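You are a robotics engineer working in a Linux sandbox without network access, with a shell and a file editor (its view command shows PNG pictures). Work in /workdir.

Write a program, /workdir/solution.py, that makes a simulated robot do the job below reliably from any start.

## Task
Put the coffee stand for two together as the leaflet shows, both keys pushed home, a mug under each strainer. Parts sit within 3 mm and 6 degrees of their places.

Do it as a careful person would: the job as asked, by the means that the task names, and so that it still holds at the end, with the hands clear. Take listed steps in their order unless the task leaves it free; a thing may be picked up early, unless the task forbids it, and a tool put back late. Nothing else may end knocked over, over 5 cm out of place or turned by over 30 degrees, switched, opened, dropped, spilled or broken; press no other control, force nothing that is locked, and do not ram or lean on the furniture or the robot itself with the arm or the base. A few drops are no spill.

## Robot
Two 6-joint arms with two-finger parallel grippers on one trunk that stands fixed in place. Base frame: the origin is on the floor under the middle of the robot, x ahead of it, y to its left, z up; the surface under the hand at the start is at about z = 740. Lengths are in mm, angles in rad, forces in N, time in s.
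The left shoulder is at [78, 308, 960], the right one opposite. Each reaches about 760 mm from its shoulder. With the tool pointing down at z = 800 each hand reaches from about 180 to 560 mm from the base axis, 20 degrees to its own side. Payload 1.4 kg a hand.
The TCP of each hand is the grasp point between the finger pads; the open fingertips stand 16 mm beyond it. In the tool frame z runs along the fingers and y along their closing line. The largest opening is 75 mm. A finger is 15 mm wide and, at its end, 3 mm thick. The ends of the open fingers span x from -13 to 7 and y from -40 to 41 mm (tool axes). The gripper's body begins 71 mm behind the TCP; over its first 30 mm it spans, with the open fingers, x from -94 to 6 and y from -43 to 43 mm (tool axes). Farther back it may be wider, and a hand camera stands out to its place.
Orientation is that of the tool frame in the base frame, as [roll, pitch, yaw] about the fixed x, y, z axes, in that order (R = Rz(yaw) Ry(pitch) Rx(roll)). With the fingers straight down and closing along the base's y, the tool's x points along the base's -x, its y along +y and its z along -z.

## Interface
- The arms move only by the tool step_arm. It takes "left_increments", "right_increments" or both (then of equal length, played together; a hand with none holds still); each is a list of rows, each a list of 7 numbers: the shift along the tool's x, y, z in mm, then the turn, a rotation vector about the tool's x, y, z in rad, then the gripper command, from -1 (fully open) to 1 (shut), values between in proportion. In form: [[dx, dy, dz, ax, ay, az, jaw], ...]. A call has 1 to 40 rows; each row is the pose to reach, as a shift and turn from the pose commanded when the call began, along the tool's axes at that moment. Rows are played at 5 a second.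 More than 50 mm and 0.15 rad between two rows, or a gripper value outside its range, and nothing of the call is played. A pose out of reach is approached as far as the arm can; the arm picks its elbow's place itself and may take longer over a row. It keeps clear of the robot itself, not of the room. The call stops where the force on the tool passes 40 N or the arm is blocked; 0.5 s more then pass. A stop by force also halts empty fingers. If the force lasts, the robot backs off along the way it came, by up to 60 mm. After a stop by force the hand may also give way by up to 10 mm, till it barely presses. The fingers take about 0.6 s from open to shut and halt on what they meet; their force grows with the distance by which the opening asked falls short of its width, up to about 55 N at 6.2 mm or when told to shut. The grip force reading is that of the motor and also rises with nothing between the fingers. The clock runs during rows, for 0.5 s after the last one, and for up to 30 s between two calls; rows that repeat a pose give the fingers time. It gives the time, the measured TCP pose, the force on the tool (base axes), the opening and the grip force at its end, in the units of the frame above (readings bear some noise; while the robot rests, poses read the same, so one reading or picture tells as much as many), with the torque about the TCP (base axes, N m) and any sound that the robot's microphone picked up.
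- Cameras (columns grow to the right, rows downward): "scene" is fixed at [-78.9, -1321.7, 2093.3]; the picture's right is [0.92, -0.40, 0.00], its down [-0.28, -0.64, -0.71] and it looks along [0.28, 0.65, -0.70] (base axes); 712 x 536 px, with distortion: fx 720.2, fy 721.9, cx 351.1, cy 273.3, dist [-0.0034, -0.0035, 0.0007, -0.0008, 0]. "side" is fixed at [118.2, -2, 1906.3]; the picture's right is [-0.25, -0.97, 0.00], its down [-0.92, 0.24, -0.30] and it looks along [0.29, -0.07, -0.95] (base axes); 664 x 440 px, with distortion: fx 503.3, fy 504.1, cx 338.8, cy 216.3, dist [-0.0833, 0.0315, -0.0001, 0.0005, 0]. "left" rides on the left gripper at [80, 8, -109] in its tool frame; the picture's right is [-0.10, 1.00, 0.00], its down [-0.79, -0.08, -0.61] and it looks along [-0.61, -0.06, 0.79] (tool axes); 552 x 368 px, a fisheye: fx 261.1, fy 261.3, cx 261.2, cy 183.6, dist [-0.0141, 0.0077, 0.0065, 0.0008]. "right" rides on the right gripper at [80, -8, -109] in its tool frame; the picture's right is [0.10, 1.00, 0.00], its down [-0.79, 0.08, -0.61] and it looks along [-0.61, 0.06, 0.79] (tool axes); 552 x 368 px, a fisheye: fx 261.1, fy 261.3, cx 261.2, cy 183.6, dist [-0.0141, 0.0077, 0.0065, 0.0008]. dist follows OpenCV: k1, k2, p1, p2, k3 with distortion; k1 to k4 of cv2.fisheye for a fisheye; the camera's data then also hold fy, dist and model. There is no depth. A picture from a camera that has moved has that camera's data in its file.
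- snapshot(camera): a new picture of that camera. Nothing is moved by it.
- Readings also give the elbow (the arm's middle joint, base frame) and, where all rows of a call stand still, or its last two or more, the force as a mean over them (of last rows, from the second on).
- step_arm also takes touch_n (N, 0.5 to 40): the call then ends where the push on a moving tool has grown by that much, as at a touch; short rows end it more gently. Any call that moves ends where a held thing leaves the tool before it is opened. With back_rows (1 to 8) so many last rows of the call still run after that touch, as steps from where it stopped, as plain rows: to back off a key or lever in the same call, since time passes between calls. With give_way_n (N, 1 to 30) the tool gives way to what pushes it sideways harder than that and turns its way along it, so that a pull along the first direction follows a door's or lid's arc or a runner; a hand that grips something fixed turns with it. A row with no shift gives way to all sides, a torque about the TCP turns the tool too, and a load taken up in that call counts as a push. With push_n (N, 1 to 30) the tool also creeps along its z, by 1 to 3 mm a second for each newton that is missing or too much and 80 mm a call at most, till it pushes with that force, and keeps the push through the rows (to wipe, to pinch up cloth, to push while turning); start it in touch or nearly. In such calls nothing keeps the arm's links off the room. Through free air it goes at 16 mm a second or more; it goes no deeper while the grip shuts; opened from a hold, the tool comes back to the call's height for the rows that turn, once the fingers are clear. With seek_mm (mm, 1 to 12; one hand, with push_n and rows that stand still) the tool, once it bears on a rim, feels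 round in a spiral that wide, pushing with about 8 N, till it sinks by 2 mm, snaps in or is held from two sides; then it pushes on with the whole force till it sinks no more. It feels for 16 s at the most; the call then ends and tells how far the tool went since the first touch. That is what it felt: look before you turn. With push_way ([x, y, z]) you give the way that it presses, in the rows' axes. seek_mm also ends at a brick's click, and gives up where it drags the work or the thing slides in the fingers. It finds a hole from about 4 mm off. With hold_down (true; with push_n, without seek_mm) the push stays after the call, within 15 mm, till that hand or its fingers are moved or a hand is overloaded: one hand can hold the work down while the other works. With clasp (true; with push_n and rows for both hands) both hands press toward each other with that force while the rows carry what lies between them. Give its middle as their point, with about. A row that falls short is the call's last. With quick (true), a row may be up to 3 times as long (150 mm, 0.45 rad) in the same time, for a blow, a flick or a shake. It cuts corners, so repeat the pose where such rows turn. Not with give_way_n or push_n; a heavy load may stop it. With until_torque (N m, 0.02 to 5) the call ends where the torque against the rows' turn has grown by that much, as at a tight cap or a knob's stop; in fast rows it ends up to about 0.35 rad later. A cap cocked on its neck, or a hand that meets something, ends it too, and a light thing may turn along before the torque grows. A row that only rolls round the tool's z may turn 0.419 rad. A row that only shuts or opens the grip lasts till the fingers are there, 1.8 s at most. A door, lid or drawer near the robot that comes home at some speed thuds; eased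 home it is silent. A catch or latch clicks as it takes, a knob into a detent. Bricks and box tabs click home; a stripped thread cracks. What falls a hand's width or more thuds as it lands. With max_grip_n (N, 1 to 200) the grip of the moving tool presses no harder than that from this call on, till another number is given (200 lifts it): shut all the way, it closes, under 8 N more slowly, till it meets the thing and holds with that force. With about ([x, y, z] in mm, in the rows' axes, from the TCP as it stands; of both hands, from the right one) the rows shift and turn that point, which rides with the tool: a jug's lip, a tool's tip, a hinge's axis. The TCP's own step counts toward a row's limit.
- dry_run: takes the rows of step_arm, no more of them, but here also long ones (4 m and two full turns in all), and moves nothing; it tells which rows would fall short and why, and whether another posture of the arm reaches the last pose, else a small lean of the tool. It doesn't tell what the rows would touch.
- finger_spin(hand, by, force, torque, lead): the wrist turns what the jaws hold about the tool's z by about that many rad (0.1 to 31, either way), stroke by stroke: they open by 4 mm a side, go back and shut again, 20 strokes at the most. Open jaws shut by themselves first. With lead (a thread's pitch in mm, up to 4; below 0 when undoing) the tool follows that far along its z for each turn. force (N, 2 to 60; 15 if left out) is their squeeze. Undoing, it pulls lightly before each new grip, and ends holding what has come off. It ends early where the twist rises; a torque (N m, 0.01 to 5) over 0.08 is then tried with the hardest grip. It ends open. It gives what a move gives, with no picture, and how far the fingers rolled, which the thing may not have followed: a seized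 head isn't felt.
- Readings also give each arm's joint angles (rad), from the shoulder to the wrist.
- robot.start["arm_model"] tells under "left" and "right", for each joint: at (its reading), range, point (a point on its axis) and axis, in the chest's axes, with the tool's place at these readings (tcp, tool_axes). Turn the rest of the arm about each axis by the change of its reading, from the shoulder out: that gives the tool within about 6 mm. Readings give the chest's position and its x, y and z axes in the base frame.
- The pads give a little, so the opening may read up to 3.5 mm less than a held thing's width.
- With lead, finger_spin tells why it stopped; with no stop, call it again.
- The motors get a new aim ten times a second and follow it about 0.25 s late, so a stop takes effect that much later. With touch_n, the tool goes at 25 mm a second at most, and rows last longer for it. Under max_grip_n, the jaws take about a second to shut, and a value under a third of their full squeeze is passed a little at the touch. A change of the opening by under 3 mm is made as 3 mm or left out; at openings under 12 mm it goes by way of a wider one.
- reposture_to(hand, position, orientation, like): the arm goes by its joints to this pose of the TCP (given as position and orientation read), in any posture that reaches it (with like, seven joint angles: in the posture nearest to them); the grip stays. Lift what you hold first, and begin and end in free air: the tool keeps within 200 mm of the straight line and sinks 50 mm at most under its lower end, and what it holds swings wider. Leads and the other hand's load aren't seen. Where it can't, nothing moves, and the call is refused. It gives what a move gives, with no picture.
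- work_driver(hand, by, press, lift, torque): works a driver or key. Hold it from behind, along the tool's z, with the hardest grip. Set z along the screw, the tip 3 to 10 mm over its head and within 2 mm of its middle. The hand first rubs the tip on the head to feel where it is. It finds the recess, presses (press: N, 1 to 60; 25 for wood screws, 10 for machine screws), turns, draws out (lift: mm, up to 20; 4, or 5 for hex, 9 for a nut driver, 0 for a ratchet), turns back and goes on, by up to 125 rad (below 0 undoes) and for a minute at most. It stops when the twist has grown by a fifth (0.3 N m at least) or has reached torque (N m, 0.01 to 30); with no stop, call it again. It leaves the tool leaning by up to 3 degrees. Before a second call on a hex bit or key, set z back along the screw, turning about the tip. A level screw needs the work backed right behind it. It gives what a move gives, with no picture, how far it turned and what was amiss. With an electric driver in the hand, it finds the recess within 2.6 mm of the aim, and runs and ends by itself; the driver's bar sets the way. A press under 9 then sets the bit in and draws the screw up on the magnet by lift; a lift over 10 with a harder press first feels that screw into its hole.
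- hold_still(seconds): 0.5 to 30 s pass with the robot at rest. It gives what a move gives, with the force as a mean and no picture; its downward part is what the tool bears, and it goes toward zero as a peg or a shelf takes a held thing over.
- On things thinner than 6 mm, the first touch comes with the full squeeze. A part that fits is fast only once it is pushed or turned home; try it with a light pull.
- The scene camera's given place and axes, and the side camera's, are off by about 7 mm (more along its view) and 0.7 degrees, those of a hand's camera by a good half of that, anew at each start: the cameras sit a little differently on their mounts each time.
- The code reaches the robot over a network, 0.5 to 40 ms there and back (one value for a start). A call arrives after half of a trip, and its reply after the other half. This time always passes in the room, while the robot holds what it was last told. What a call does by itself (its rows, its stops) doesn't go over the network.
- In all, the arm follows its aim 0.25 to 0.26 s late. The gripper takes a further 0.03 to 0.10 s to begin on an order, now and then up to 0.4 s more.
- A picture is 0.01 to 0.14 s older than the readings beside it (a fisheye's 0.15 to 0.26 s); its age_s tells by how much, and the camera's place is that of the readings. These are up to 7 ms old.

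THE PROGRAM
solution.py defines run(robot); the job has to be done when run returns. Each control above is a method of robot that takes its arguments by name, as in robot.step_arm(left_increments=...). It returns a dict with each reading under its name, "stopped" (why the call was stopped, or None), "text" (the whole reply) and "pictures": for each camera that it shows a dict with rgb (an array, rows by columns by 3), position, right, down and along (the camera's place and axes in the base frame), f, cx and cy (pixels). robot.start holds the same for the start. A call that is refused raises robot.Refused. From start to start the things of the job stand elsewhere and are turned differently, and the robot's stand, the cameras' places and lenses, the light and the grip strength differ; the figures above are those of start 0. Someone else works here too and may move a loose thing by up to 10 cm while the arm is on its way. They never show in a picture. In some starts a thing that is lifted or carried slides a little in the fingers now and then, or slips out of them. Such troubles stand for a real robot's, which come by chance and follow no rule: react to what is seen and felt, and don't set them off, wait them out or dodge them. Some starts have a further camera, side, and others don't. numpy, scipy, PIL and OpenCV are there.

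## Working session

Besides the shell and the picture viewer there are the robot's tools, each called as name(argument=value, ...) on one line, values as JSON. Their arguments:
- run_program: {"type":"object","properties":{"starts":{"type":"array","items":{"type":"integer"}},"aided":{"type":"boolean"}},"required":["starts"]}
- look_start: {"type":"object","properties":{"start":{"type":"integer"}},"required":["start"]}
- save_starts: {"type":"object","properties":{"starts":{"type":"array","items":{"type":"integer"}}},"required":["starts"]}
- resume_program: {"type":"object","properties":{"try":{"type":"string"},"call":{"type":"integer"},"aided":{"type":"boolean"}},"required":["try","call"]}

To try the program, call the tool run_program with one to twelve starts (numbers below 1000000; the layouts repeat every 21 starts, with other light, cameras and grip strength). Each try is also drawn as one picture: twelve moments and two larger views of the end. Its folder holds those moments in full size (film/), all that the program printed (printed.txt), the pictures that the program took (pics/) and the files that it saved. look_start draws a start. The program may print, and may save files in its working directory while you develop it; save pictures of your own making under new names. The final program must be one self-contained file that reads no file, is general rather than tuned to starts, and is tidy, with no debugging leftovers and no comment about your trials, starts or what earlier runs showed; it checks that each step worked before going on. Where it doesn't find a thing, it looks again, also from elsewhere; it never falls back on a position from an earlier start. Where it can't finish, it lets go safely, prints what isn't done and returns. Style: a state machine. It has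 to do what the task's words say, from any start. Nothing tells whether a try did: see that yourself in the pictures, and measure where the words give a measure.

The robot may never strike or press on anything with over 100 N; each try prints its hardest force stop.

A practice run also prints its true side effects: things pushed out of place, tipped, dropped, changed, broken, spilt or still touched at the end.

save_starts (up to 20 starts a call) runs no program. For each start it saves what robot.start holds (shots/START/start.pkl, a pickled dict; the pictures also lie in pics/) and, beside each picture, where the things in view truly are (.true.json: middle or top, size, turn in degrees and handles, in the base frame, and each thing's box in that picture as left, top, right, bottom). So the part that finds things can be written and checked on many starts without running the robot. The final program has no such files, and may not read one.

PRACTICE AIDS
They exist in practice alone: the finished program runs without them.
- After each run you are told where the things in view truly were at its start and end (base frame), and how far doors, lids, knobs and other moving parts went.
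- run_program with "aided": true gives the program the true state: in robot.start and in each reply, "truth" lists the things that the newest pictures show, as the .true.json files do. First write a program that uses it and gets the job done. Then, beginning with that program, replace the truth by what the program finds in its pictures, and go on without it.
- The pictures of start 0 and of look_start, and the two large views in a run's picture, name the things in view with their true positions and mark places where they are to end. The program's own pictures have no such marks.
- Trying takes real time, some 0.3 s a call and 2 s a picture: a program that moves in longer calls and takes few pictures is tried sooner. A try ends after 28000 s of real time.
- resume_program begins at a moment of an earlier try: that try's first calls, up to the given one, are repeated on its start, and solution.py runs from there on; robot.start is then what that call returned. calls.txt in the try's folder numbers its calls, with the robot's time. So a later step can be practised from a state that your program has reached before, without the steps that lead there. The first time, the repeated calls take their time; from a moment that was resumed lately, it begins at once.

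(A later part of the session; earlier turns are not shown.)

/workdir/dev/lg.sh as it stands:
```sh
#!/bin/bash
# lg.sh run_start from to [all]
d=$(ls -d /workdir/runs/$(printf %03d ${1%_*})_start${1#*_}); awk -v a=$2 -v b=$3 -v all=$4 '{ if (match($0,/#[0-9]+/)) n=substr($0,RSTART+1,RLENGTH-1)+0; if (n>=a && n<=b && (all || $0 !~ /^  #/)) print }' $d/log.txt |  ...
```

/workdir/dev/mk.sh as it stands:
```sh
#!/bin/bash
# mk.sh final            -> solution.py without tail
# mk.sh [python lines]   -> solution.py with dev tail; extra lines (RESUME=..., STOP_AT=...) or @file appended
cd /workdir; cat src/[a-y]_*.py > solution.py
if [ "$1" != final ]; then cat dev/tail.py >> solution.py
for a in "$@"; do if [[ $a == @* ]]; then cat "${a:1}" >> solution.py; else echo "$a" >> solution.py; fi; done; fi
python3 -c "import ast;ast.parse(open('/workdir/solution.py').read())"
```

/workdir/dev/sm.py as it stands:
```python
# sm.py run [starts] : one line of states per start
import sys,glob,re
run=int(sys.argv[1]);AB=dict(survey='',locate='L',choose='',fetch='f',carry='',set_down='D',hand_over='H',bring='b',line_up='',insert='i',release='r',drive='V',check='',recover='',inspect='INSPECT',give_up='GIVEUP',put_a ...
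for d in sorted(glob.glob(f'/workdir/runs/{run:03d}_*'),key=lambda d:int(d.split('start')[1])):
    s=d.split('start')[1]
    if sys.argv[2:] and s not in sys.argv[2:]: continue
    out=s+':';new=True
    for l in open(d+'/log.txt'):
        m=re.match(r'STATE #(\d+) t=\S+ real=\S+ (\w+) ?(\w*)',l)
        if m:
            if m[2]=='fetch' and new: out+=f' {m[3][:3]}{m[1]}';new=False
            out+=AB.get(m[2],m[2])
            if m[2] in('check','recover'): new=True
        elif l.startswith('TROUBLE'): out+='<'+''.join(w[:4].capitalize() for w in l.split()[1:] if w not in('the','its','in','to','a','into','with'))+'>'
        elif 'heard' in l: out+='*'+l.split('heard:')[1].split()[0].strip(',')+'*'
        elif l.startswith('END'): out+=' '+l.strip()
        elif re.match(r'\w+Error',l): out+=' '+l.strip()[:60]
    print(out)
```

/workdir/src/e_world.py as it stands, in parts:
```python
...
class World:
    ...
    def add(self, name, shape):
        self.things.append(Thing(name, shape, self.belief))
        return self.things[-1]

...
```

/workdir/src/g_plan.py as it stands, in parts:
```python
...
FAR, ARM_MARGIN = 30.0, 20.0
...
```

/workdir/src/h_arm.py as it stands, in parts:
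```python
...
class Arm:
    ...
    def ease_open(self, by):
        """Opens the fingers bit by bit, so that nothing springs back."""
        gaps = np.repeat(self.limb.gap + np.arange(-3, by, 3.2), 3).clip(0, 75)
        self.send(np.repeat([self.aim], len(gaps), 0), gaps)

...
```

```bash
cd /workdir
dev/mk.sh "limit(5400,9)"; tail -3 solution.py
```

```text
    Assembly.PATIENCE = troubles
    STOP_AT = lambda m, s: time.time() - _T0 > seconds
limit(5400,9)
```

run_program(starts=[1,2,4,5,7,10,12,13,16,18,19,20], aided=true)

```text
start 1: the program ran to its end; ended at 315 s after 158 calls; force stops 0; side effects: none; picture: runs/018_start1/film.png
truly, at the start (base frame, mm): stand post middle [519.0, 263.0, 749.0], turned -179.0 degrees; wooden key middle [488.0, 538.0, 750.0], turned 64.0 degrees; drip dish middle [325.0, -220.0, 748.0], turned 137.0 degrees; blue enamel mug middle [644.0, -220.0, 771.0], turned -149.0 degrees; strainer cone middle [412.0, -399.0, 812.0], turned 0.0 degrees; stand post middle [542.0, 349.0, 749.0], turned -172.0 degrees; wooden key middle [283.0, 318.0, 750.0], turned -36.0 degrees; drip dish middle [484.0, -170.0, 748.0], turned -81.0 degrees; blue enamel mug middle [516.0, -258.0, 771.0], turned 4.0 degrees; strainer cone middle [508.0, -399.0, 812.0], turned 0.0 degrees; top board middle [623.0, 55.0, 759.0], turned 93.0 degrees; painted crest middle [530.0, 430.0, 776.0], turned 0.0 degrees
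truly, at the end (base frame, mm): stand post middle [519.0, 263.0, 749.0], turned -179.0 degrees; wooden key middle [488.0, 538.0, 750.0], turned 64.0 degrees; drip dish middle [325.0, -220.0, 748.0], turned 137.0 degrees; blue enamel mug middle [644.0, -220.0, 771.0], turned -149.0 degrees; strainer cone middle [412.0, -399.0, 812.0], turned 0.0 degrees; stand post middle [542.0, 349.0, 749.0], turned -172.0 degrees; wooden key middle [283.0, 318.0, 750.0], turned -36.0 degrees; drip dish middle [484.0, -170.0, 748.0], turned -81.0 degrees; blue enamel mug middle [516.0, -258.0, 771.0], turned 4.0 degrees; strainer cone middle [508.0, -399.0, 812.0], turned 0.0 degrees; top board middle [623.0, 55.0, 759.0], turned 93.0 degrees; painted crest middle [530.0, 430.0, 776.0], turned 0.0 degrees
Not found: leaflet
Not done: dish, dish, mug, mug, post, post, board, key, key, crest, strainer, strainer

start 2: the program ran to its end; ended at 918 s after 638 calls; force stops 0; side effects: none; picture: runs/018_start2/film.png
truly, at the start (base frame, mm): stand post middle [436.0, 216.0, 749.0], turned -178.0 degrees; wooden key middle [454.0, 353.0, 750.0], turned -141.0 degrees; drip dish middle [325.0, -103.0, 748.0], turned 62.0 degrees; blue enamel mug middle [333.0, -265.0, 771.0], turned -178.0 degrees; strainer cone middle [462.0, -449.0, 812.0], turned 0.0 degrees; stand post middle [613.0, 305.0, 749.0], turned 173.0 degrees; wooden key middle [562.0, 443.0, 750.0], turned 16.0 degrees; drip dish middle [534.0, -300.0, 748.0], turned -22.0 degrees; blue enamel mug middle [324.0, -392.0, 771.0], turned -151.0 degrees; strainer cone middle [558.0, -449.0, 812.0], turned 0.0 degrees; top board middle [650.0, 0.0, 759.0], turned -90.0 degrees; painted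 crest middle [580.0, 380.0, 776.0], turned 0.0 degrees; stand base middle [495.0, 0.0, 756.0], turned -90.0 degrees
truly, at the end (base frame, mm): stand post middle [436.0, 216.0, 749.0], turned -178.0 degrees; wooden key middle [454.0, 353.0, 750.0], turned -141.0 degrees; drip dish middle [494.0, -57.0, 776.0], turned -148.0 degrees; blue enamel mug middle [485.0, -56.0, 803.0], turned 180.0 degrees; strainer cone middle [462.0, -449.0, 812.0], turned 0.0 degrees; stand post middle [613.0, 305.0, 749.0], turned 173.0 degrees; wooden key middle [562.0, 443.0, 750.0], turned 16.0 degrees; drip dish middle [496.0, 57.0, 776.0], turned 13.0 degrees; blue enamel mug middle [320.0, -229.0, 762.0], turned 170.0 degrees; strainer cone middle [558.0, -449.0, 812.0], turned 0.0 degrees; top board middle [650.0, 0.0, 759.0], turned -90.0 degrees; painted crest middle [580.0, 380.0, 776.0], turned 0.0 degrees
Trouble: the dish has left the fingers
Trouble: the mug sits badly
Trouble: the mug has left the fingers
Not found: mug
Not done: mug, post, post, board, key, key, crest, strainer, strainer

start 4: the program ran to its end; ended at 2003 s after 1848 calls; force stops 0; side effects: none; picture: runs/018_start4/film.png
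truly, at the start (base frame, mm): stand post middle [512.0, -49.0, 749.0], turned -180.0 degrees; wooden key middle [628.0, 72.0, 750.0], turned -145.0 degrees; drip dish middle [447.0, -522.0, 748.0], turned -96.0 degrees; blue enamel mug middle [646.0, -517.0, 771.0], turned -130.0 degrees; strainer cone middle [412.0, -699.0, 812.0], turned 0.0 degrees; stand post middle [441.0, 74.0, 749.0], turned 177.0 degrees; wooden key middle [477.0, 179.0, 750.0], turned 179.0 degrees; drip dish middle [194.0, -470.0, 748.0], turned 10.0 degrees; blue enamel mug middle [276.0, -329.0, 771.0], turned -8.0 degrees; strainer cone middle [508.0, -699.0, 812.0], turned 0.0 degrees; top board middle [597.0, -250.0, 759.0], turned -90.0 degrees; painted crest middle [530.0, 130.0, 776.0], turned 0.0 degrees; stand base middle [445.0, -250.0, 756.0], turned -90.0 degrees
truly, at the end (base frame, mm): stand post middle [445.0, -375.0, 870.0], turned -90.0 degrees; wooden key middle [445.0, -122.0, 972.0], turned -90.0 degrees; drip dish middle [444.0, -195.0, 776.0], turned -53.0 degrees; blue enamel mug middle [436.0, -307.0, 803.0], turned -180.0 degrees; strainer cone middle [421.0, -304.0, 937.0], turned -91.0 degrees; stand post middle [445.0, -125.0, 870.0], turned -90.0 degrees; wooden key middle [445.0, -376.0, 972.0], turned 90.0 degrees; drip dish middle [445.0, -306.0, 776.0], turned 55.0 degrees; blue enamel mug middle [435.0, -193.0, 803.0], turned 177.0 degrees; strainer cone middle [421.0, -192.0, 937.0], turned -89.0 degrees; top board middle [446.0, -250.0, 955.0], turned -90.0 degrees; painted crest middle [488.0, -250.0, 982.0], turned 91.0 degrees; stand base middle [445.0, -250.0, 756.0], turned -90.0 degrees
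Trouble: the mug doesn't go into its seat
Trouble: the left arm has no free way

start 5: the program ran to its end; ended at 268 s after 147 calls; force stops 0; side effects: none; picture: runs/018_start5/film.png
truly, at the start (base frame, mm): stand post middle [436.0, 6.0, 749.0], turned -180.0 degrees; wooden key middle [412.0, 218.0, 750.0], turned -22.0 degrees; drip dish middle [261.0, -550.0, 748.0], turned 18.0 degrees; blue enamel mug middle [260.0, -245.0, 771.0], turned -40.0 degrees; strainer cone middle [462.0, -649.0, 812.0], turned 0.0 degrees; stand post middle [491.0, 107.0, 749.0], turned 174.0 degrees; wooden key middle [501.0, 237.0, 750.0], turned -130.0 degrees; drip dish middle [348.0, -407.0, 748.0], turned -64.0 degrees; blue enamel mug middle [686.0, -494.0, 771.0], turned 77.0 degrees; strainer cone middle [558.0, -649.0, 812.0], turned 0.0 degrees; top board middle [665.0, -218.0, 759.0], turned 83.0 degrees; painted crest middle [580.0, 180.0, 776.0], turned 0.0 degrees; stand base middle [495.0, -200.0, 756.0], turned -90.0 degrees
truly, at the end (base frame, mm): stand post middle [436.0, 6.0, 749.0], turned -180.0 degrees; wooden key middle [412.0, 218.0, 750.0], turned -22.0 degrees; drip dish middle [261.0, -550.0, 748.0], turned 18.0 degrees; blue enamel mug middle [260.0, -245.0, 771.0], turned -40.0 degrees; strainer cone middle [462.0, -649.0, 812.0], turned 0.0 degrees; stand post middle [491.0, 107.0, 749.0], turned 174.0 degrees; wooden key middle [501.0, 237.0, 750.0], turned -130.0 degrees; drip dish middle [348.0, -407.0, 748.0], turned -64.0 degrees; blue enamel mug middle [686.0, -494.0, 771.0], turned 77.0 degrees; strainer cone middle [558.0, -649.0, 812.0], turned 0.0 degrees; top board middle [665.0, -218.0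, 759.0], turned 83.0 degrees; painted crest middle [580.0, 180.0, 776.0], turned 0.0 degrees
Not found: mug
Not done: dish, dish, mug, mug, post, post, board, key, key, crest, strainer, strainer

start 7: the program ran to its end; ended at 1966 s after 1755 calls; force stops 0; side effects: none; picture: runs/018_start7/film.png
truly, at the start (base frame, mm): stand post middle [509.0, 314.0, 749.0], turned -174.0 degrees; wooden key middle [426.0, 576.0, 750.0], turned -141.0 degrees; drip dish middle [297.0, 18.0, 748.0], turned -111.0 degrees; blue enamel mug middle [574.0, -170.0, 771.0], turned -88.0 degrees; strainer cone middle [412.0, -349.0, 812.0], turned 0.0 degrees; stand post middle [440.0, 406.0, 749.0], turned 177.0 degrees; wooden key middle [330.0, 279.0, 750.0], turned 91.0 degrees; drip dish middle [292.0, -233.0, 748.0], turned 159.0 degrees; blue enamel mug middle [686.0, -210.0, 771.0], turned -47.0 degrees; strainer cone middle [508.0, -349.0, 812.0], turned 0.0 degrees; top board middle [600.0, 100.0, 759.0], turned -90.0 degrees; painted crest middle [530.0, 480.0, 776.0], turned 0.0 degrees
truly, at the end (base frame, mm): stand post middle [445.0, 225.0, 870.0], turned 90.0 degrees; wooden key middle [446.0, 226.0, 972.0], turned -90.0 degrees; drip dish middle [445.0, 155.0, 776.0], turned -96.0 degrees; blue enamel mug middle [434.0, 45.0, 803.0], turned -180.0 degrees; strainer cone middle [421.0, 44.0, 937.0], turned -90.0 degrees; stand post middle [445.0, -25.0, 870.0], turned -90.0 degrees; wooden key middle [446.0, -26.0, 972.0], turned 90.0 degrees; drip dish middle [446.0, 44.0, 776.0], turned 26.0 degrees; blue enamel mug middle [435.0, 155.0, 803.0], turned -180.0 degrees; strainer cone middle [420.0, 157.0, 937.0], turned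 -89.0 degrees; top board middle [445.0, 100.0, 955.0], turned -90.0 degrees; painted crest middle [487.0, 100.0, 982.0], turned -88.0 degrees
Trouble: the mug isn't where it was
Trouble: the strainer isn't where it was
Trouble: the strainer sits badly
Trouble: the strainer sits badly

start 10: the program ran to its end; ended at 719 s after 471 calls; force stops 0; side effects: none; picture: runs/018_start10/film.png
truly, at the start (base frame, mm): stand post middle [468.0, 169.0, 749.0], turned -175.0 degrees; wooden key middle [444.0, 372.0, 750.0], turned 65.0 degrees; drip dish middle [613.0, -288.0, 748.0], turned -31.0 degrees; blue enamel mug middle [256.0, -382.0, 771.0], turned -157.0 degrees; strainer cone middle [462.0, -499.0, 812.0], turned 0.0 degrees; stand post middle [574.0, 264.0, 749.0], turned 174.0 degrees; wooden key middle [355.0, 262.0, 750.0], turned 172.0 degrees; drip dish middle [706.0, -454.0, 748.0], turned -64.0 degrees; blue enamel mug middle [430.0, -314.0, 771.0], turned 156.0 degrees; strainer cone middle [558.0, -499.0, 812.0], turned 0.0 degrees; top board middle [650.0, -50.0, 759.0], turned -90.0 degrees; painted crest middle [580.0, 330.0, 776.0], turned 0.0 degrees; stand base middle [495.0, -50.0, 756.0], turned -90.0 degrees
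truly, at the end (base frame, mm): stand post middle [468.0, 169.0, 749.0], turned -175.0 degrees; wooden key middle [444.0, 372.0, 750.0], turned 65.0 degrees; drip dish middle [496.0, -105.0, 776.0], turned 15.0 degrees; blue enamel mug middle [484.0, -105.0, 803.0], turned -179.0 degrees; strainer cone middle [462.0, -499.0, 812.0], turned 0.0 degrees; stand post middle [574.0, 264.0, 749.0], turned 174.0 degrees; wooden key middle [355.0, 262.0, 750.0], turned 172.0 degrees; drip dish middle [496.0, 5.0, 776.0], turned 72.0 degrees; blue enamel mug middle [509.0, -244.0, 769.0], turned -143.0 degrees; strainer cone middle [558.0, -499.0, 812.0], turned 0.0 degrees; top board middle [650.0, -50.0, 759.0], turned -90.0 degrees; painted crest middle [580.0, 330.0, 776.0], turned 0.0 degrees
Trouble: the mug has left the fingers
Not found: mug
Not done: mug, post, post, board, key, key, crest, strainer, strainer

start 12: the program ran to its end; ended at 1517 s after 1327 calls; force stops 0; side effects: none; picture: runs/018_start12/film.png
truly, at the start (base frame, mm): stand post middle [500.0, 224.0, 749.0], turned -179.0 degrees; wooden key middle [279.0, 328.0, 750.0], turned -104.0 degrees; drip dish middle [437.0, -261.0, 748.0], turned -174.0 degrees; blue enamel mug middle [720.0, -273.0, 771.0], turned -55.0 degrees; strainer cone middle [412.0, -449.0, 812.0], turned 0.0 degrees; stand post middle [504.0, 316.0, 749.0], turned 180.0 degrees; wooden key middle [649.0, 254.0, 750.0], turned 96.0 degrees; drip dish middle [289.0, -165.0, 748.0], turned -32.0 degrees; blue enamel mug middle [588.0, -260.0, 771.0], turned 97.0 degrees; strainer cone middle [508.0, -449.0, 812.0], turned 0.0 degrees; top board middle [600.0, 0.0, 759.0], turned -90.0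 degrees; painted crest middle [530.0, 380.0, 776.0], turned 0.0 degrees; stand base middle [445.0, 0.0, 756.0], turned -90.0 degrees
truly, at the end (base frame, mm): stand post middle [445.0, 125.0, 870.0], turned -90.0 degrees; wooden key middle [445.0, 126.0, 972.0], turned -90.0 degrees; drip dish middle [444.0, 55.0, 776.0], turned -136.0 degrees; blue enamel mug middle [435.0, -56.0, 803.0], turned -180.0 degrees; strainer cone middle [422.0, 57.0, 937.0], turned -89.0 degrees; stand post middle [445.0, -125.0, 870.0], turned -90.0 degrees; wooden key middle [445.0, -126.0, 972.0], turned 90.0 degrees; drip dish middle [446.0, -57.0, 776.0], turned 166.0 degrees; blue enamel mug middle [435.0, 57.0, 803.0], turned -178.0 degrees; strainer cone middle [422.0, -56.0, 937.0], turned -89.0 degrees; top board middle [446.0, -1.0, 955.0], turned -90.0 degrees; painted crest middle [488.0, 0.0, 982.0], turned -88.0 degrees
Not done: a dish is 3 mm and 0 degrees from its place.

start 13: the program ran to its end; ended at 1730 s after 1639 calls; force stops 0; side effects: none; picture: runs/018_start13/film.png
truly, at the start (base frame, mm): stand post middle [520.0, 103.0, 749.0], turned 177.0 degrees; wooden key middle [349.0, 289.0, 750.0], turned -76.0 degrees; drip dish middle [283.0, -405.0, 748.0], turned 64.0 degrees; blue enamel mug middle [313.0, -264.0, 771.0], turned -97.0 degrees; strainer cone middle [412.0, -549.0, 812.0], turned 0.0 degrees; stand post middle [514.0, 203.0, 749.0], turned 169.0 degrees; wooden key middle [513.0, 350.0, 750.0], turned -6.0 degrees; drip dish middle [676.0, -344.0, 748.0], turned 145.0 degrees; blue enamel mug middle [424.0, -327.0, 771.0], turned -159.0 degrees; strainer cone middle [508.0, -549.0, 812.0], turned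 0.0 degrees; top board middle [642.0, -103.0, 759.0], turned -90.0 degrees; painted crest middle [530.0, 280.0, 776.0], turned 0.0 degrees; stand base middle [445.0, -100.0, 756.0], turned -90.0 degrees
truly, at the end (base frame, mm): stand post middle [445.0, -225.0, 870.0], turned -90.0 degrees; wooden key middle [445.0, 25.0, 972.0], turned -90.0 degrees; drip dish middle [445.0, -156.0, 776.0], turned 126.0 degrees; blue enamel mug middle [435.0, -157.0, 803.0], turned 180.0 degrees; strainer cone middle [421.0, -157.0, 937.0], turned -89.0 degrees; stand post middle [445.0, 25.0, 870.0], turned -90.0 degrees; wooden key middle [445.0, -226.0, 972.0], turned 90.0 degrees; drip dish middle [444.0, -44.0, 776.0], turned -101.0 degrees; blue enamel mug middle [434.0, -43.0, 803.0], turned -179.0 degrees; strainer cone middle [421.0, -44.0, 937.0], turned -89.0 degrees; top board middle [446.0, -101.0, 955.0], turned -90.0 degrees; painted crest middle [488.0, -101.0, 982.0], turned -90.0 degrees

start 16: the program ran to its end; ended at 1821 s after 1632 calls; force stops 0; side effects: none; picture: runs/018_start16/film.png
truly, at the start (base frame, mm): stand post middle [501.0, 123.0, 749.0], turned 179.0 degrees; wooden key middle [253.0, -23.0, 750.0], turned 32.0 degrees; drip dish middle [300.0, -378.0, 748.0], turned -12.0 degrees; blue enamel mug middle [416.0, -327.0, 771.0], turned 169.0 degrees; strainer cone middle [412.0, -549.0, 812.0], turned 0.0 degrees; stand post middle [520.0, 207.0, 749.0], turned 180.0 degrees; wooden key middle [665.0, 144.0, 750.0], turned -11.0 degrees; drip dish middle [517.0, -321.0, 748.0], turned -90.0 degrees; blue enamel mug middle [294.0, -248.0, 771.0], turned -163.0 degrees; strainer cone middle [508.0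, -549.0, 812.0], turned 0.0 degrees; top board middle [614.0, -320.0, 754.0], turned 88.0 degrees; painted crest middle [530.0, 280.0, 776.0], turned 0.0 degrees; stand base middle [445.0, -100.0, 756.0], turned -90.0 degrees
truly, at the end (base frame, mm): stand post middle [445.0, -225.0, 870.0], turned -90.0 degrees; wooden key middle [446.0, 26.0, 972.0], turned -90.0 degrees; drip dish middle [445.0, -156.0, 776.0], turned 92.0 degrees; blue enamel mug middle [434.0, -156.0, 803.0], turned -178.0 degrees; strainer cone middle [422.0, -157.0, 937.0], turned -89.0 degrees; stand post middle [445.0, 25.0, 870.0], turned -90.0 degrees; wooden key middle [445.0, -226.0, 972.0], turned 90.0 degrees; drip dish middle [444.0, -44.0, 776.0], turned -136.0 degrees; blue enamel mug middle [435.0, -43.0, 803.0], turned -179.0 degrees; strainer cone middle [421.0, -44.0, 937.0], turned -89.0 degrees; top board middle [446.0, -101.0, 955.0], turned -90.0 degrees; painted crest middle [488.0, -101.0, 982.0], turned -88.0 degrees
Trouble: the left arm was stopped
Trouble: the fingers don't hold the strainer

start 18: the program ran to its end; ended at 864 s after 727 calls; force stops 0; side effects: none; picture: runs/018_start18/film.png
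truly, at the start (base frame, mm): stand post middle [550.0, 204.0, 749.0], turned 180.0 degrees; wooden key middle [327.0, 148.0, 750.0], turned -128.0 degrees; drip dish middle [313.0, -103.0, 748.0], turned 84.0 degrees; blue enamel mug middle [371.0, -305.0, 771.0], turned -9.0 degrees; strainer cone middle [462.0, -449.0, 812.0], turned 0.0 degrees; stand post middle [550.0, 308.0, 749.0], turned -173.0 degrees; wooden key middle [358.0, 451.0, 750.0], turned -158.0 degrees; drip dish middle [522.0, -229.0, 748.0], turned 24.0 degrees; blue enamel mug middle [650.0, -287.0, 771.0], turned -55.0 degrees; strainer cone middle [558.0, -449.0, 812.0], turned 0.0 degrees; top board middle [653.0, 3.0, 759.0], turned -90.0 degrees; painted crest middle [580.0, 380.0, 776.0], turned 0.0 degrees; stand base middle [495.0, 0.0, 756.0], turned -90.0 degrees
truly, at the end (base frame, mm): stand post middle [495.0, -125.0, 870.0], turned 90.0 degrees; wooden key middle [327.0, 148.0, 750.0], turned -128.0 degrees; drip dish middle [496.0, -55.0, 776.0], turned 67.0 degrees; blue enamel mug middle [484.0, -56.0, 803.0], turned -179.0 degrees; strainer cone middle [462.0, -449.0, 812.0], turned 0.0 degrees; stand post middle [495.0, 125.0, 870.0], turned -89.0 degrees; wooden key middle [358.0, 451.0, 750.0], turned -158.0 degrees; drip dish middle [496.0, 55.0, 776.0], turned -107.0 degrees; blue enamel mug middle [485.0, 56.0, 803.0], turned -179.0 degrees; strainer cone middle [558.0, -449.0, 812.0], turned 0.0 degrees; top board middle [653.0, 3.0, 759.0], turned -90.0 degrees; painted crest middle [580.0, 380.0, 776.0], turned 0.0 degrees
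Trouble: the fingers don't hold the dish
Trouble: no way to bring a board to its place
Trouble: no way to bring a board to its place
Trouble: no way to bring a board to its place
Not done: board, key, key, crest, strainer, strainer

start 19: the program ran to its end; ended at 1775 s after 1626 calls; force stops 0; side effects: none; picture: runs/018_start19/film.png
truly, at the start (base frame, mm): stand post middle [508.0, 206.0, 749.0], turned -178.0 degrees; wooden key middle [317.0, 249.0, 750.0], turned 17.0 degrees; drip dish middle [653.0, -430.0, 748.0], turned -137.0 degrees; blue enamel mug middle [358.0, -231.0, 771.0], turned -131.0 degrees; strainer cone middle [412.0, -449.0, 812.0], turned 0.0 degrees; stand post middle [555.0, 323.0, 749.0], turned -178.0 degrees; wooden key middle [355.0, 392.0, 750.0], turned 163.0 degrees; drip dish middle [678.0, -230.0, 748.0], turned 119.0 degrees; blue enamel mug middle [484.0, -223.0, 771.0], turned 17.0 degrees; strainer cone middle [508.0, -449.0, 812.0], turned 0.0 degrees; top board middle [600.0, 0.0, 759.0], turned -90.0 degrees; painted crest middle [530.0, 380.0, 776.0], turned 0.0 degrees; stand base middle [445.0, 0.0, 756.0], turned -90.0 degrees
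truly, at the end (base frame, mm): stand post middle [445.0, 125.0, 870.0], turned -90.0 degrees; wooden key middle [445.0, 126.0, 972.0], turned -90.0 degrees; blue enamel mug middle [434.0, -55.0, 803.0], turned -179.0 degrees; strainer cone middle [420.0, -57.0, 937.0], turned -90.0 degrees; stand post middle [445.0, -125.0, 870.0], turned 90.0 degrees; wooden key middle [445.0, -126.0, 972.0], turned 90.0 degrees; drip dish middle [445.0, -57.0, 776.0], turned -150.0 degrees; blue enamel mug middle [435.0, 56.0, 803.0], turned -180.0 degrees; strainer cone middle [420.0, 55.0, 937.0], turned -90.0 degrees; top board middle [446.0, -1.0, 955.0], turned -90.0 degrees; painted crest middle [488.0, -1.0, 982.0], turned -88.0 degrees
Trouble: the strainer isn't where it was

start 20: the program ran to its end; ended at 1896 s after 1575 calls; force stops 0; side effects: none; picture: runs/018_start20/film.png
truly, at the start (base frame, mm): stand post middle [551.0, 112.0, 749.0], turned -174.0 degrees; wooden key middle [588.0, 367.0, 750.0], turned -119.0 degrees; drip dish middle [233.0, -425.0, 748.0], turned 8.0 degrees; blue enamel mug middle [360.0, -368.0, 771.0], turned -70.0 degrees; strainer cone middle [462.0, -549.0, 812.0], turned 0.0 degrees; stand post middle [568.0, 211.0, 749.0], turned 175.0 degrees; wooden key middle [414.0, 235.0, 750.0], turned 78.0 degrees; drip dish middle [342.0, -215.0, 748.0], turned 26.0 degrees; blue enamel mug middle [636.0, -311.0, 771.0], turned -14.0 degrees; strainer cone middle [558.0, -549.0, 812.0], turned 0.0 degrees; top board middle [650.0, -100.0, 759.0], turned -90.0 degrees; painted crest middle [580.0, 280.0, 776.0], turned 0.0 degrees; stand base middle [495.0, -100.0, 756.0], turned -90.0 degrees
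truly, at the end (base frame, mm): stand post middle [495.0, -225.0, 870.0], turned 89.0 degrees; wooden key middle [495.0, -225.0, 972.0], turned 89.0 degrees; drip dish middle [495.0, -156.0, 776.0], turned -169.0 degrees; blue enamel mug middle [484.0, -156.0, 803.0], turned 178.0 degrees; strainer cone middle [471.0, -156.0, 937.0], turned -90.0 degrees; stand post middle [495.0, 25.0, 870.0], turned -90.0 degrees; wooden key middle [495.0, 26.0, 972.0], turned -90.0 degrees; drip dish middle [494.0, -43.0, 776.0], turned 72.0 degrees; blue enamel mug middle [485.0, -44.0, 803.0], turned 179.0 degrees; strainer cone middle [470.0, -45.0, 937.0], turned -89.0 degrees; top board middle [495.0, -100.0, 955.0], turned -90.0 degrees; painted crest middle [538.0, -100.0, 982.0], turned -90.0 degrees
Trouble: the fingers don't hold the post
Trouble: the board isn't where it was
Trouble: the board isn't where it was
Trouble: the key isn't where it was
```

```bash
cd /workdir; export OMP_NUM_THREADS=1
cp -r src src_bak5; for s in 7 19 20 4; do echo == $s; grep -A1 "strainer fitted\|strainer held" runs/018_start$s/log.txt | grep -v "^--" | paste - - | sed -E 's/ +/ /g; s/\[ /[/g; s/sd \[[^]]*\]//; s/off grasp \[[^]]*\]//; s/base \[4[49]5.*//' | awk '$6+0>-999' | grep -E " 1[45][0-9]\.[0-9]* " | cut -c1-150 | tail -14; done
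```

```text
== 7
 strainer held in base [-57.5 -1.4 153.6 -0.1 0.5 -0.2]  	 TRUTH [-57. -25. 198.] yaw 0.0 tilt 1 est-truth [-0.2 1.6 0.6] 
 strainer held in base [-57.8 -1.3 153.4 -0.2 0.6 -0.2]  	 TRUTH [-57. -25. 198.] yaw 0.0 tilt 1 est-truth [-0.4 1.8 0.4] 
 strainer held in base [-57.7 0.5 153.4 0.7 0.2 0.2]  	 TRUTH [-58. -24. 197.] yaw 1.0 tilt 1 est-truth [0.5 2. 1.1] 
 strainer held in base [-58.2 0.2 153. 0.5 0.4 0.3]  	 TRUTH [-58. -24. 197.] yaw 1.0 tilt 1 est-truth [0.2 1.8 0.8] 
 strainer held in base [-57.9 0.3 153.6 0.5 0.3 0.1]  	 TRUTH [-58. -25. 198.] yaw 1.0 tilt 1 est-truth [0.4 3. 0.4] 
 strainer held in base [-59. -0.6 153. 0.3 0.5 0.5]  	 TRUTH [-58. -25. 198.] yaw 1.0 tilt 1 est-truth [-0.4 2.2 -0.1] 
 strainer held in base [-54.9 -0.3 153.8 0.6 -0.4 -0.9]  	 TRUTH [-57. -25. 198.] yaw 1.0 tilt 1 est-truth [1.4 2.2 0.6] 
 strainer held in base [-56. -1.2 153. -0.1 -0.3 -0.2]  	 TRUTH [-57. -25. 198.] yaw 1.0 tilt 1 est-truth [0.6 1.8 -0. ] 
 strainer fitted in base [-56.3 -1.4 152. 0.6 -0.5 1.3] 	 TRUTH [-57. -25. 197.] yaw 1.0 tilt 0 est-truth [0.8 1.1 -0.2] 
 strainer fitted in base [-56.6 -0.9 151.9 0.7 -0.2 0.7] 	 TRUTH [-57. -25. 197.] yaw 1.0 tilt 0 est-truth [0.6 1.6 -0.4] 
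 strainer fitted in base [-56.8 -0.7 152. 0.7 -0.2 0.8] 	 TRUTH [-57. -25. 197.] yaw 1.0 tilt 0 est-truth [0.4 1.7 -0.3] 
 strainer fitted in base [-57.1 -1. 152.3 0.1 -0.2 0.8] 	 TRUTH [-57. -25. 197.] yaw 1.0 tilt 0 est-truth [-0. 1.9 0.2] 
 strainer fitted in base [-57.2 -0.8 152. 0.2 -0.1 1.5] 	 TRUTH [-57. -25. 197.] yaw 1.0 tilt 0 est-truth [0.3 2. -0.1] 
 strainer fitted in base [-57.3 -0.9 152.1 0.2 -0.1 1.5] 	 TRUTH [-57. -25. 197.] yaw 1.0 tilt 0 est-truth [0.2 1.9 -0. ] 
== 19
 strainer held in base [56.5 1.5 152.1 0.1 -0.1 -0.1]  	 TRUTH [56. -23. 197.] yaw 0.0 tilt 0 est-truth [0.3 2.4 0.1] 
 strainer held in base [57.4 -0.4 152.1 -0. -0.2 -0.2]  	 TRUTH [57. -25. 197.] yaw 0.0 tilt 0 est-truth [0.2 2.6 0.1] 
 strainer held in base [57.5 -0.5 152.1 -0. -0.2 -0.3]  	 TRUTH [57. -25. 197.] yaw 0.0 tilt 0 est-truth [0.2 2.5 0.1] 
 strainer fitted in base [56.9 -0.8 152.2 0.4 -0.2 0.3] 	 TRUTH [57. -25. 197.] yaw 0.0 tilt 0 est-truth [-0.2 1.8 -0. ] 
 strainer fitted in base [56.5 -0.5 152. 0.3 0.1 0.4] 	 TRUTH [57. -25. 197.] yaw 0.0 tilt 0 est-truth [-0.3 2.2 -0.2] 
 strainer fitted in base [56.4 -0.5 151.9 0.3 0.1 0.5] 	 TRUTH [57. -25. 197.] yaw 0.0 tilt 0 est-truth [-0.3 2.2 -0.2] 
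 strainer held in base [-55.7 -1. 153. 0. 0.3 -0. ]  	 TRUTH [-55. -25. 198.] yaw 0.0 tilt 1 est-truth [-0.4 2. -0. ] 
 strainer held in base [-55.3 -1.1 152.9 -0.1 0. -0. ]  	 TRUTH [-55. -25. 198.] yaw 0.0 tilt 1 est-truth [-0.3 2. -0.1] 
 strainer fitted in base [-55.8 -1.7 152.2 -0.2 0.1 1.4] 	 TRUTH [-55. -25. 197.] yaw 0.0 tilt 0 est-truth [-0.3 1.4 0.3] 
 strainer fitted in base [-55.6 -1.5 152.4 -0. 0. 1.4] 	 TRUTH [-55. -25. 197.] yaw 0.0 tilt 0 est-truth [-0. 1.5 0.4] 
 strainer fitted in base [-55.7 -1.5 152.4 -0. 0.1 1.5] 	 TRUTH [-55. -25. 197.] yaw 0.0 tilt 0 est-truth [-0.1 1.5 0.4] 
 strainer fitted in base [-55.6 -1.8 152.6 -0. 0.1 1.7] 	 TRUTH [-55. -25. 197.] yaw 0.0 tilt 0 est-truth [0.2 1.2 0.6] 
 strainer fitted in base [-55.6 -1.4 152.6 0. 0.3 1.8] 	 TRUTH [-55. -25. 197.] yaw 0.0 tilt 0 est-truth [0.3 1.6 0.6] 
 strainer fitted in base [-55.8 -1.2 152.5 0. 0.3 1.8] 	 TRUTH [-55. -25. 197.] yaw 0.0 tilt 0 est-truth [0.1 1.8 0.4] 
== 20
 strainer held in base [57. 1.2 151.9 0.4 0. -0.1]  	 TRUTH [57. -23. 197.] yaw 0.0 tilt 0 est-truth [-0. 1.9 -0.3] 
 strainer held in base [56.3 0.3 152.1 0.1 0.2 0.1]  	 TRUTH [57. -24. 198.] yaw 0.0 tilt 0 est-truth [-0.5 2.3 -0.9] 
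 strainer held in base [56.6 -0.2 152.2 0.1 0.1 -0. ]  	 TRUTH [57. -24. 198.] yaw 0.0 tilt 0 est-truth [-0.3 1.7 -0.8] 
 strainer fitted in base [56.9 -0.7 152. 0.1 0. 0.6] 	 TRUTH [57. -24. 197.] yaw 0.0 tilt 0 est-truth [0.2 1.3 -0.1] 
 strainer fitted in base [56.5 -0.5 151.9 0. 0.5 0.2] 	 TRUTH [57. -24. 197.] yaw 0.0 tilt 0 est-truth [-0.1 1.5 -0.1] 
 strainer fitted in base [56.6 -0.5 151.9 0. 0.4 0.3] 	 TRUTH [57. -24. 197.] yaw 0.0 tilt 0 est-truth [-0. 1.5 -0.1] 
 strainer held in base [-54.9 -0.2 152.1 0.1 0.4 -0.1]  	 TRUTH [-55. -25. 198.] yaw 1.0 tilt 1 est-truth [0.4 2.7 -0.9] 
 strainer held in base [-54.3 0. 152.3 0.1 0.1 -0.3]  	 TRUTH [-55. -25. 198.] yaw 1.0 tilt 1 est-truth [0.7 2.9 -0.8] 
 strainer fitted in base [-54.8 0. 152.1 0.5 -0. 1.2] 	 TRUTH [-55. -25. 197.] yaw 1.0 tilt 0 est-truth [0.7 2.6 -0.1] 
 strainer fitted in base [-55.2 -0.3 152.1 0.4 0.1 1.8] 	 TRUTH [-55. -25. 197.] yaw 1.0 tilt 0 est-truth [0.6 2.4 -0. ] 
 strainer fitted in base [-55.1 -0.2 152.2 0.4 0.1 1.7] 	 TRUTH [-55. -25. 197.] yaw 1.0 tilt 0 est-truth [0.7 2.5 -0. ] 
 strainer fitted in base [-54.9 -0.7 152.4 0.2 0.1 1.4] 	 TRUTH [-55. -25. 197.] yaw 1.0 tilt 0 est-truth [0.7 2.1 0.3] 
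 strainer fitted in base [-55. -0.6 152.2 0.2 0.1 1.7] 	 TRUTH [-55. -25. 197.] yaw 1.0 tilt 0 est-truth [0.7 2.3 0.1] 
 strainer fitted in base [-54.9 -0.4 152.2 0.2 0.1 1.8] 	 TRUTH [-55. -25. 197.] yaw 1.0 tilt 0 est-truth [0.8 2.4 0.1] 
== 4
 strainer fitted in base [56.3 -0.2 151.9 -0.2 0.1 0.1] 	 TRUTH [56. -23. 197.] yaw -1.0 tilt 0 est-truth [0.4 1. -0.1] 
 strainer fitted in base [56.3 -0.1 151.9 -0.2 0.1 0.1] 	 TRUTH [56. -23. 197.] yaw -1.0 tilt 0 est-truth [0.4 1. -0.1] 
 strainer held in base [-54.8 -0.1 150. -0.7 -0. -0.3]  	 TRUTH [-56. -24. 197.] yaw 1.0 tilt 0 est-truth [1.1 2.4 -1.8] 
 strainer held in base [-54.1 1. 150.7 -0.1 -0.1 -0.9]  	 TRUTH [-56. -24. 197.] yaw 1.0 tilt 0 est-truth [1.6 3.1 -1.3] 
 strainer held in base [-57.3 2.1 152. 0.2 1. 0. ]  	 TRUTH [-56. -23. 197.] yaw 1.0 tilt 1 est-truth [-0.6 2.9 -0.1] 
 strainer held in base [-56.5 1.7 152.2 0.3 0.6 -0.2]  	 TRUTH [-56. -23. 197.] yaw 1.0 tilt 1 est-truth [-0.1 2.5 0. ] 
 strainer held in base [-57.2 0.2 152. -0.2 1.1 -0.1]  	 TRUTH [-56. -24. 197.] yaw 1.0 tilt 1 est-truth [-0.4 2.3 0. ] 
 strainer held in base [-56.6 0.5 152.1 -0.1 0.8 -0.2]  	 TRUTH [-56. -24. 197.] yaw 1.0 tilt 1 est-truth [-0.1 2.5 0.1] 
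 strainer fitted in base [-57.8 -0. 151.5 -0.5 0.5 1.9] 	 TRUTH [-56. -24. 197.] yaw 1.0 tilt 0 est-truth [-0.7 2.4 -0.3] 
 strainer fitted in base [-57.6 -0.6 151.7 -0.3 0.5 2.1] 	 TRUTH [-56. -24. 197.] yaw 1.0 tilt 0 est-truth [-0.4 1.6 -0.2] 
 strainer fitted in base [-57.4 -0.6 151.8 -0.3 0.5 2. ] 	 TRUTH [-56. -24. 197.] yaw 1.0 tilt 0 est-truth [-0.2 1.7 -0.1] 
 strainer fitted in base [-59.5 -0.6 151.2 -0.6 1.6 0.7] 	 TRUTH [-56. -24. 197.] yaw 1.0 tilt 0 est-truth [-2. 1.9 -0.6] 
 strainer fitted in base [-58. 1. 151. -0.2 1.3 1.7] 	 TRUTH [-56. -24. 197.] yaw 1.0 tilt 0 est-truth [-0.3 3.2 -0.9] 
 strainer fitted in base [-58. 0.6 151.1 -0.3 1.3 1.6] 	 TRUTH [-56. -24. 197.] yaw 1.0 tilt 0 est-truth [-0.4 2.8 -0.8] 
```

```bash
cd /workdir; export OMP_NUM_THREADS=1; python3 - <<'EOF'
import json,glob
seen=set()
for f in glob.glob('/workdir/shots/12/pics/*.true.json'):
    d=json.load(open(f))
    for t in d['things']:
        if t['name'] not in seen: seen.add(t['name']);print({k:v for k,v in t.items() if k not in('box',)})
    print({k:v for k,v in d.items() if k!='things'})
EOF
python3 dev/sm.py 18 2>&1 | cut -c1-400 | head -40
```

```text
{'name': 'stand post', 'centre': [500.0, 224.0, 749.0], 'size': [18.0, 50.0, 234.0], 'yaw': -179.0, 'tilt': 90, 'foot_top_z': [740.0, 758.0]}
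{'name': 'wooden key', 'centre': [279.0, 328.0, 750.0], 'size': [48.0, 18.0, 20.0], 'yaw': -104.0, 'tilt': 0, 'foot_top_z': [740.0, 760.0]}
{'name': 'drip dish', 'centre': [437.0, -261.0, 748.0], 'size': [70.0, 70.0, 16.0], 'yaw': -174.0, 'tilt': 0, 'foot_top_z': [740.0, 756.0]}
{'name': 'blue enamel mug', 'centre': [720.0, -273.0, 771.0], 'size': [78.0, 56.0, 62.0], 'yaw': -55.0, 'tilt': 0, 'foot_top_z': [740.0, 802.0]}
{'name': 'strainer cone', 'centre': [412.0, -449.0, 812.0], 'size': [84.0, 128.0, 90.0], 'yaw': 0.0, 'tilt': 0, 'foot_top_z': [767.0, 857.0]}
{'name': 'top board', 'centre': [600.0, 0.0, 759.0], 'size': [316.0, 110.0, 14.0], 'yaw': -90.0, 'tilt': 0, 'foot_top_z': [752.0, 766.0]}
{'name': 'painted crest', 'centre': [530.0, 380.0, 776.0], 'size': [80.0, 8.0, 64.0], 'yaw': 0.0, 'tilt': 0, 'foot_top_z': [744.0, 808.0]}
{'name': 'stand base', 'centre': [445.0, 0.0, 756.0], 'size': [310.0, 140.0, 33.0], 'yaw': -90.0, 'tilt': 0, 'foot_top_z': [740.0, 773.0]}
{'time_s': 0.0}
{'time_s': 0.0}
{'time_s': 0.0}
{'time_s': 0.0}
1:LGIVEUP END real=365
2:L dis45fbiir dis142f<DishHasLeftFing>L dis170fDfbir mug287fbir<MugSitsBadl>L mug380fbir mug456fb<MugHasLeftFing>LGIVEUP END real=916
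4:L dis44fbir dis107fbir mug169fbiiir mug316fbiiiiii<MugDoesGoSeat>biir pos643fbir pos713fDfbir<LeftArmHasNoFreeWay> boa834fbir key908fDfbirV key1039fDfbirVINSPECTreopenreopenreopen cre1213fHbir str1312fDfbiiiir str1577fDfbiiirINSPECTreopenreopenV END real=2312
5:LGIVEUP END real=284
7:L dis60fbir dis126fbir mug182f<MugIsn'WherItWas>L mug194fbir mug268fDfbirL pos415fbiiir pos545fDfbir boa666fbir key744fbirV key827fbirVINSPECTreopenreopen cre933fbir str999f<StraIsn'WherItWas>L str1011fDfbiiir<StraSitsBadl>L str1241fbir str1336fDfbir<StraSitsBadl>L str1492fbiiiiirINSPECTreopenreopen END real=2165
10:L dis39fbir dis106fDfbir mug214fbir mug285fb<MugHasLeftFing>LGIVEUP END real=700
12:L dis44fbir dis110fbir mug170fbiir mug280fDfbir pos400fbir pos478fbir boa551fbir key639fbirV key720fDfbirVINSPECTreopenreopen cre868fbir str932fDfbiir str1124fDfbiirINSPECTreopenreopen END real=1669
13:L dis41fbir dis103fDfbir mug209fbiiir mug361fbiiiiir pos582fbir pos655fDfbir boa770fbir key851fbirV key936fDfbirVINSPECTreopenreopen cre1101fbir str1169fDfbiiiir str1430fDfbiirINSPECTreopenreopen END real=1929
16:L dis35fbir dis93fbir mug156fbiiir mug301fbiiiir pos482fbir pos564fDfbir boa680fHbir key785f<LeftArmWasStop>L key806fDfbirV key945fDfbirVINSPECTreopenreopen cre1101fbir str1165f<FingDon'HoldStra>L str1193fDfbiiir str1416fDfbiirINSPECTreopenreopen END real=2003
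18:L dis43f<FingDon'HoldDish>L dis72fbir dis135fDfbir mug241fbiir mug343fDfbir pos468fDfbir pos583fDfbir<NoWayBrinBoarPlac>L<NoWayBrinBoarPlac>L<NoWayBrinBoarPlac>GIVEUP END real=948
19:L dis66fDfbir dis169fDfDfbir mug315fbiiiiir mug549fbir pos621fbir pos696fDfbir boa831fbir key908fbirV key996fDfbirVINSPECTreopenreopen cre1154fbir str1221f<StraIsn'WherItWas>L str1233fDfbiiir str1453fDfbirINSPECTreopenreopen END real=1911
20:L dis43fbir dis105fbir mug167fbir mug247fbir pos341f<FingDon'HoldPost>L pos379fDfbir pos500fDfbir boa628f<BoarIsn'WherItWas>L boa642f<BoarIsn'WherItWas>L boa660fbir key741fHHHH<KeyIsn'WherItWas>HbirV key953fDfbirVINSPECTreopenreopen cre1124fHbir str1223fDfbiir str1403fDfbirINSPECTreopenreopen END real=1958
```

```bash
cd /workdir; W=200 dev/lg.sh 18_1 0 60 | head -24; W=200 dev/lg.sh 18_5 0 160 | head -50
```

```text
STATE #0 t=0 real=0 survey 
LOOK #3 side 58.1s | base:missing>loose leaflet:missing>loose board:missing>loose post:missing>loose post:missing>loose mug:missing>loose mug:missing>loose crest:missing>loose dish:missing>loose dish:
LOOK #4 scene 11.1s boa:0.70/277 lea:0.74/251 bas:0.72/215 pos:0.76/125 pos:0.77/93 str:0.74/66 mug:0.80/65 dis:0.79/54 mug:0.70/53 dis:0.71/53 cre:0.78/44 key:0.46/34 | board~5 crest~7 key~5 strainer
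LOOK #7 left 4.5s bas:0.68/271 boa:0.66/120 pos:0.59/149 pos:0.66/115 dis:0.72/72 lea:0.65/40 cre:0.65/60 str:0.70/68 dis:0.00/0 | 
LOOK #10 left 3.0s boa:0.72/377 bas:0.77/294 pos:0.61/142 pos:0.61/116 lea:0.71/99 cre:0.65/59 key:0.75/54 key:0.52/28 | 
LOOK #14 right 2.6s bas:0.69/258 mug:0.67/105 dis:0.69/99 str:0.67/99 dis:0.66/96 mug:0.74/90 boa:0.72/56 str:0.88/79 lea:0.17/75 key:0.77/33 | 
LOOK #17 right 2.5s boa:0.70/323 bas:0.75/255 mug:0.69/110 dis:0.78/101 lea:0.48/99 dis:0.71/96 str:0.71/95 str:0.51/65 | 
STATE #18 t=42 real=97 locate 
LOOK #21 right 8.7s mug:0.79/178 mug:0.65/181 str:0.71/162 lea:0.60/97 dis:0.72/71 str:0.26/38 | leaflet:loose>missing
LOOK #26 left 4.2s boa:0.72/265 pos:0.70/229 pos:0.72/193 cre:0.73/92 bas:0.63/70 key:0.80/49 dis:0.75/19 | 
LOOK #29 left 2.7s boa:0.70/225 bas:0.59/205 pos:0.76/137 pos:0.74/94 key:0.67/48 key:0.59/47 dis:0.73/41 cre:0.88/38 mug:0.86/29 | 
LOOK #32 left 7.8s pos:0.68/140 cre:0.87/64 key:0.42/66 pos:0.76/66 | 
LOOK #35 left 7.3s boa:0.74/215 pos:0.73/204 pos:0.70/185 cre:0.76/87 key:0.75/63 bas:0.53/50 | 
LOOK #39 right 8.1s str:0.69/262 str:0.61/142 mug:0.77/138 mug:0.80/25 | 
LOOK #43 left 5.6s | 
LOOK #47 left 4.6s pos:0.68/103 pos:0.67/99 boa:0.79/25 | 
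LOOK #51 right 2.9s boa:0.72/100 str:0.64/100 dis:0.76/77 dis:0.70/60 mug:0.52/48 mug:0.71/40 bas:0.70/40 str:0.63/38 | 
LOOK #55 right 2.6s boa:0.74/418 bas:0.70/355 pos:0.83/49 pos:0.73/51 cre:0.64/32 key:0.77/27 key:0.70/16 | 
LOOK #60 left 2.5s key:0.69/42 pos:0.58/35 cre:0.71/16 | 
STATE #0 t=0 real=0 survey 
LOOK #3 side 43.3s | base:missing>loose leaflet:missing>loose board:missing>loose post:missing>loose post:missing>loose mug:missing>loose crest:missing>loose dish:missing>loose key:missing>loose key:m
LOOK #4 scene 12.5s boa:0.67/335 lea:0.87/305 bas:0.74/229 pos:0.67/129 pos:0.71/124 str:0.80/115 str:0.70/111 mug:0.65/76 cre:0.70/42 key:0.76/28 key:0.84/23 | dish:missing>loose
LOOK #7 left 6.0s pos:0.60/122 bas:0.63/63 pos:0.64/96 lea:0.62/86 key:0.75/47 key:0.75/43 cre:0.87/34 | 
LOOK #10 left 4.2s boa:0.64/249 bas:0.64/224 pos:0.62/192 lea:0.77/118 pos:0.66/91 cre:0.78/42 key:0.72/49 key:0.71/44 | 
LOOK #14 right 6.7s bas:0.71/311 boa:0.74/76 pos:0.63/105 dis:0.68/107 pos:0.65/86 mug:0.69/69 str:0.69/70 key:0.79/29 key:0.81/28 lea:0.00/6 str:0.80/33 cre:0.57/11 | mug:missing>loose
LOOK #17 right 2.2s boa:0.70/381 bas:0.74/292 dis:0.69/109 lea:0.57/103 dis:0.66/89 | 
STATE #18 t=44 real=92 locate 
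LOOK #21 right 5.3s mug:0.59/174 str:0.65/137 bas:0.66/123 dis:0.64/88 dis:0.80/80 | 
LOOK #24 right 4.3s bas:0.58/324 boa:0.73/279 mug:0.75/160 lea:0.56/134 dis:0.68/93 pos:0.61/40 | mug:loose>missing
LOOK #28 left 2.6s boa:0.68/259 bas:0.63/189 lea:0.68/145 pos:0.78/131 pos:0.64/119 cre:0.77/89 mug:0.70/51 str:0.67/37 | 
LOOK #32 right 4.6s str:0.86/171 dis:0.63/144 str:0.71/31 | 
LOOK #36 left 4.1s pos:0.65/204 pos:0.73/184 bas:0.55/145 cre:0.70/84 key:0.76/65 lea:0.80/56 key:0.72/52 dis:0.79/45 boa:0.81/45 str:0.54/41 str:0.63/41 dis:0.72/38 | 
LOOK #40 left 2.1s | 
LOOK #44 left 2.6s lea:0.75/81 boa:0.68/44 cre:0.70/27 | 
LOOK #47 left 1.8s | 
LOOK #51 right 3.0s | 
LOOK #55 left 2.5s | 
LOOK #59 right 3.1s boa:0.70/423 bas:0.82/213 pos:0.72/191 pos:0.66/157 lea:0.71/113 cre:0.65/49 key:0.76/37 | 
LOOK #63 left 3.4s boa:0.73/219 pos:0.70/171 bas:0.58/162 key:0.71/46 pos:0.66/43 key:0.79/32 lea:0.77/29 | 
LOOK #67 right 1.9s | 
LOOK #71 left 1.9s | 
LOOK #74 left 1.5s | 
LOOK #78 right 1.4s boa:0.69/359 bas:0.82/192 dis:0.69/126 lea:0.57/122 dis:0.74/100 str:0.76/72 mug:0.76/44 | 
LOOK #82 right 2.0s pos:0.61/264 pos:0.62/194 cre:0.56/67 bas:0.77/58 key:0.72/37 key:0.86/17 | 
LOOK #86 right 1.7s str:0.77/268 boa:0.70/234 str:0.82/174 lea:0.69/114 bas:0.56/77 mug:0.79/78 | 
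LOOK #89 right 1.4s boa:0.67/545 bas:0.82/222 lea:0.54/139 pos:0.64/85 pos:0.74/74 cre:0.62/68 mug:0.77/59 | 
LOOK #92 right 1.9s str:0.72/277 boa:0.71/274 mug:0.70/111 lea:0.71/82 str:0.81/81 bas:0.57/39 | 
LOOK #96 left 1.8s key:0.75/36 | 
LOOK #99 left 2.3s | 
LOOK #103 left 1.9s lea:0.00/3 cre:0.41/32 | 
LOOK #106 left 1.7s bas:0.67/305 boa:0.61/258 lea:0.76/223 pos:0.70/169 dis:0.77/61 dis:0.71/48 | 
LOOK #111 right 1.5s str:0.80/231 str:0.81/158 | 
LOOK #115 left 1.6s boa:0.66/366 bas:0.76/235 pos:0.56/204 lea:0.56/138 pos:0.71/106 key:0.80/54 cre:0.58/50 key:0.77/41 | 
LOOK #119 right 2.5s boa:0.66/266 bas:0.59/236 dis:0.72/139 str:0.86/113 str:0.79/105 pos:0.67/78 pos:0.73/75 lea:0.69/37 mug:0.80/34 key:0.84/23 key:0.77/21 cre:0.66/18 | mug:missing>loose
LOOK #122 right 2.0s bas:0.60/322 boa:0.70/281 mug:0.72/153 lea:0.59/140 dis:0.69/93 pos:0.54/52 | mug:loose>missing
LOOK #126 left 1.8s boa:0.74/76 lea:0.72/68 cre:0.63/50 key:0.63/26 pos:0.62/16 | 
LOOK #129 left 2.2s lea:0.78/162 | 
LOOK #132 left 1.4s | 
LOOK #135 left 2.3s bas:0.60/274 boa:0.69/191 pos:0.63/182 pos:0.64/141 lea:0.45/70 key:0.69/61 mug:0.73/57 key:0.67/43 cre:0.78/37 | 
LOOK #138 left 1.5s | 
LOOK #142 right 1.7s bas:0.66/414 boa:0.72/312 lea:0.55/138 pos:0.67/128 pos:0.69/91 mug:0.89/44 key:0.78/34 | 
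LOOK #146 left 2.3s lea:0.76/83 cre:0.63/28 | 
STATE #146 t=265 real=282 give_up 
END real=284
```

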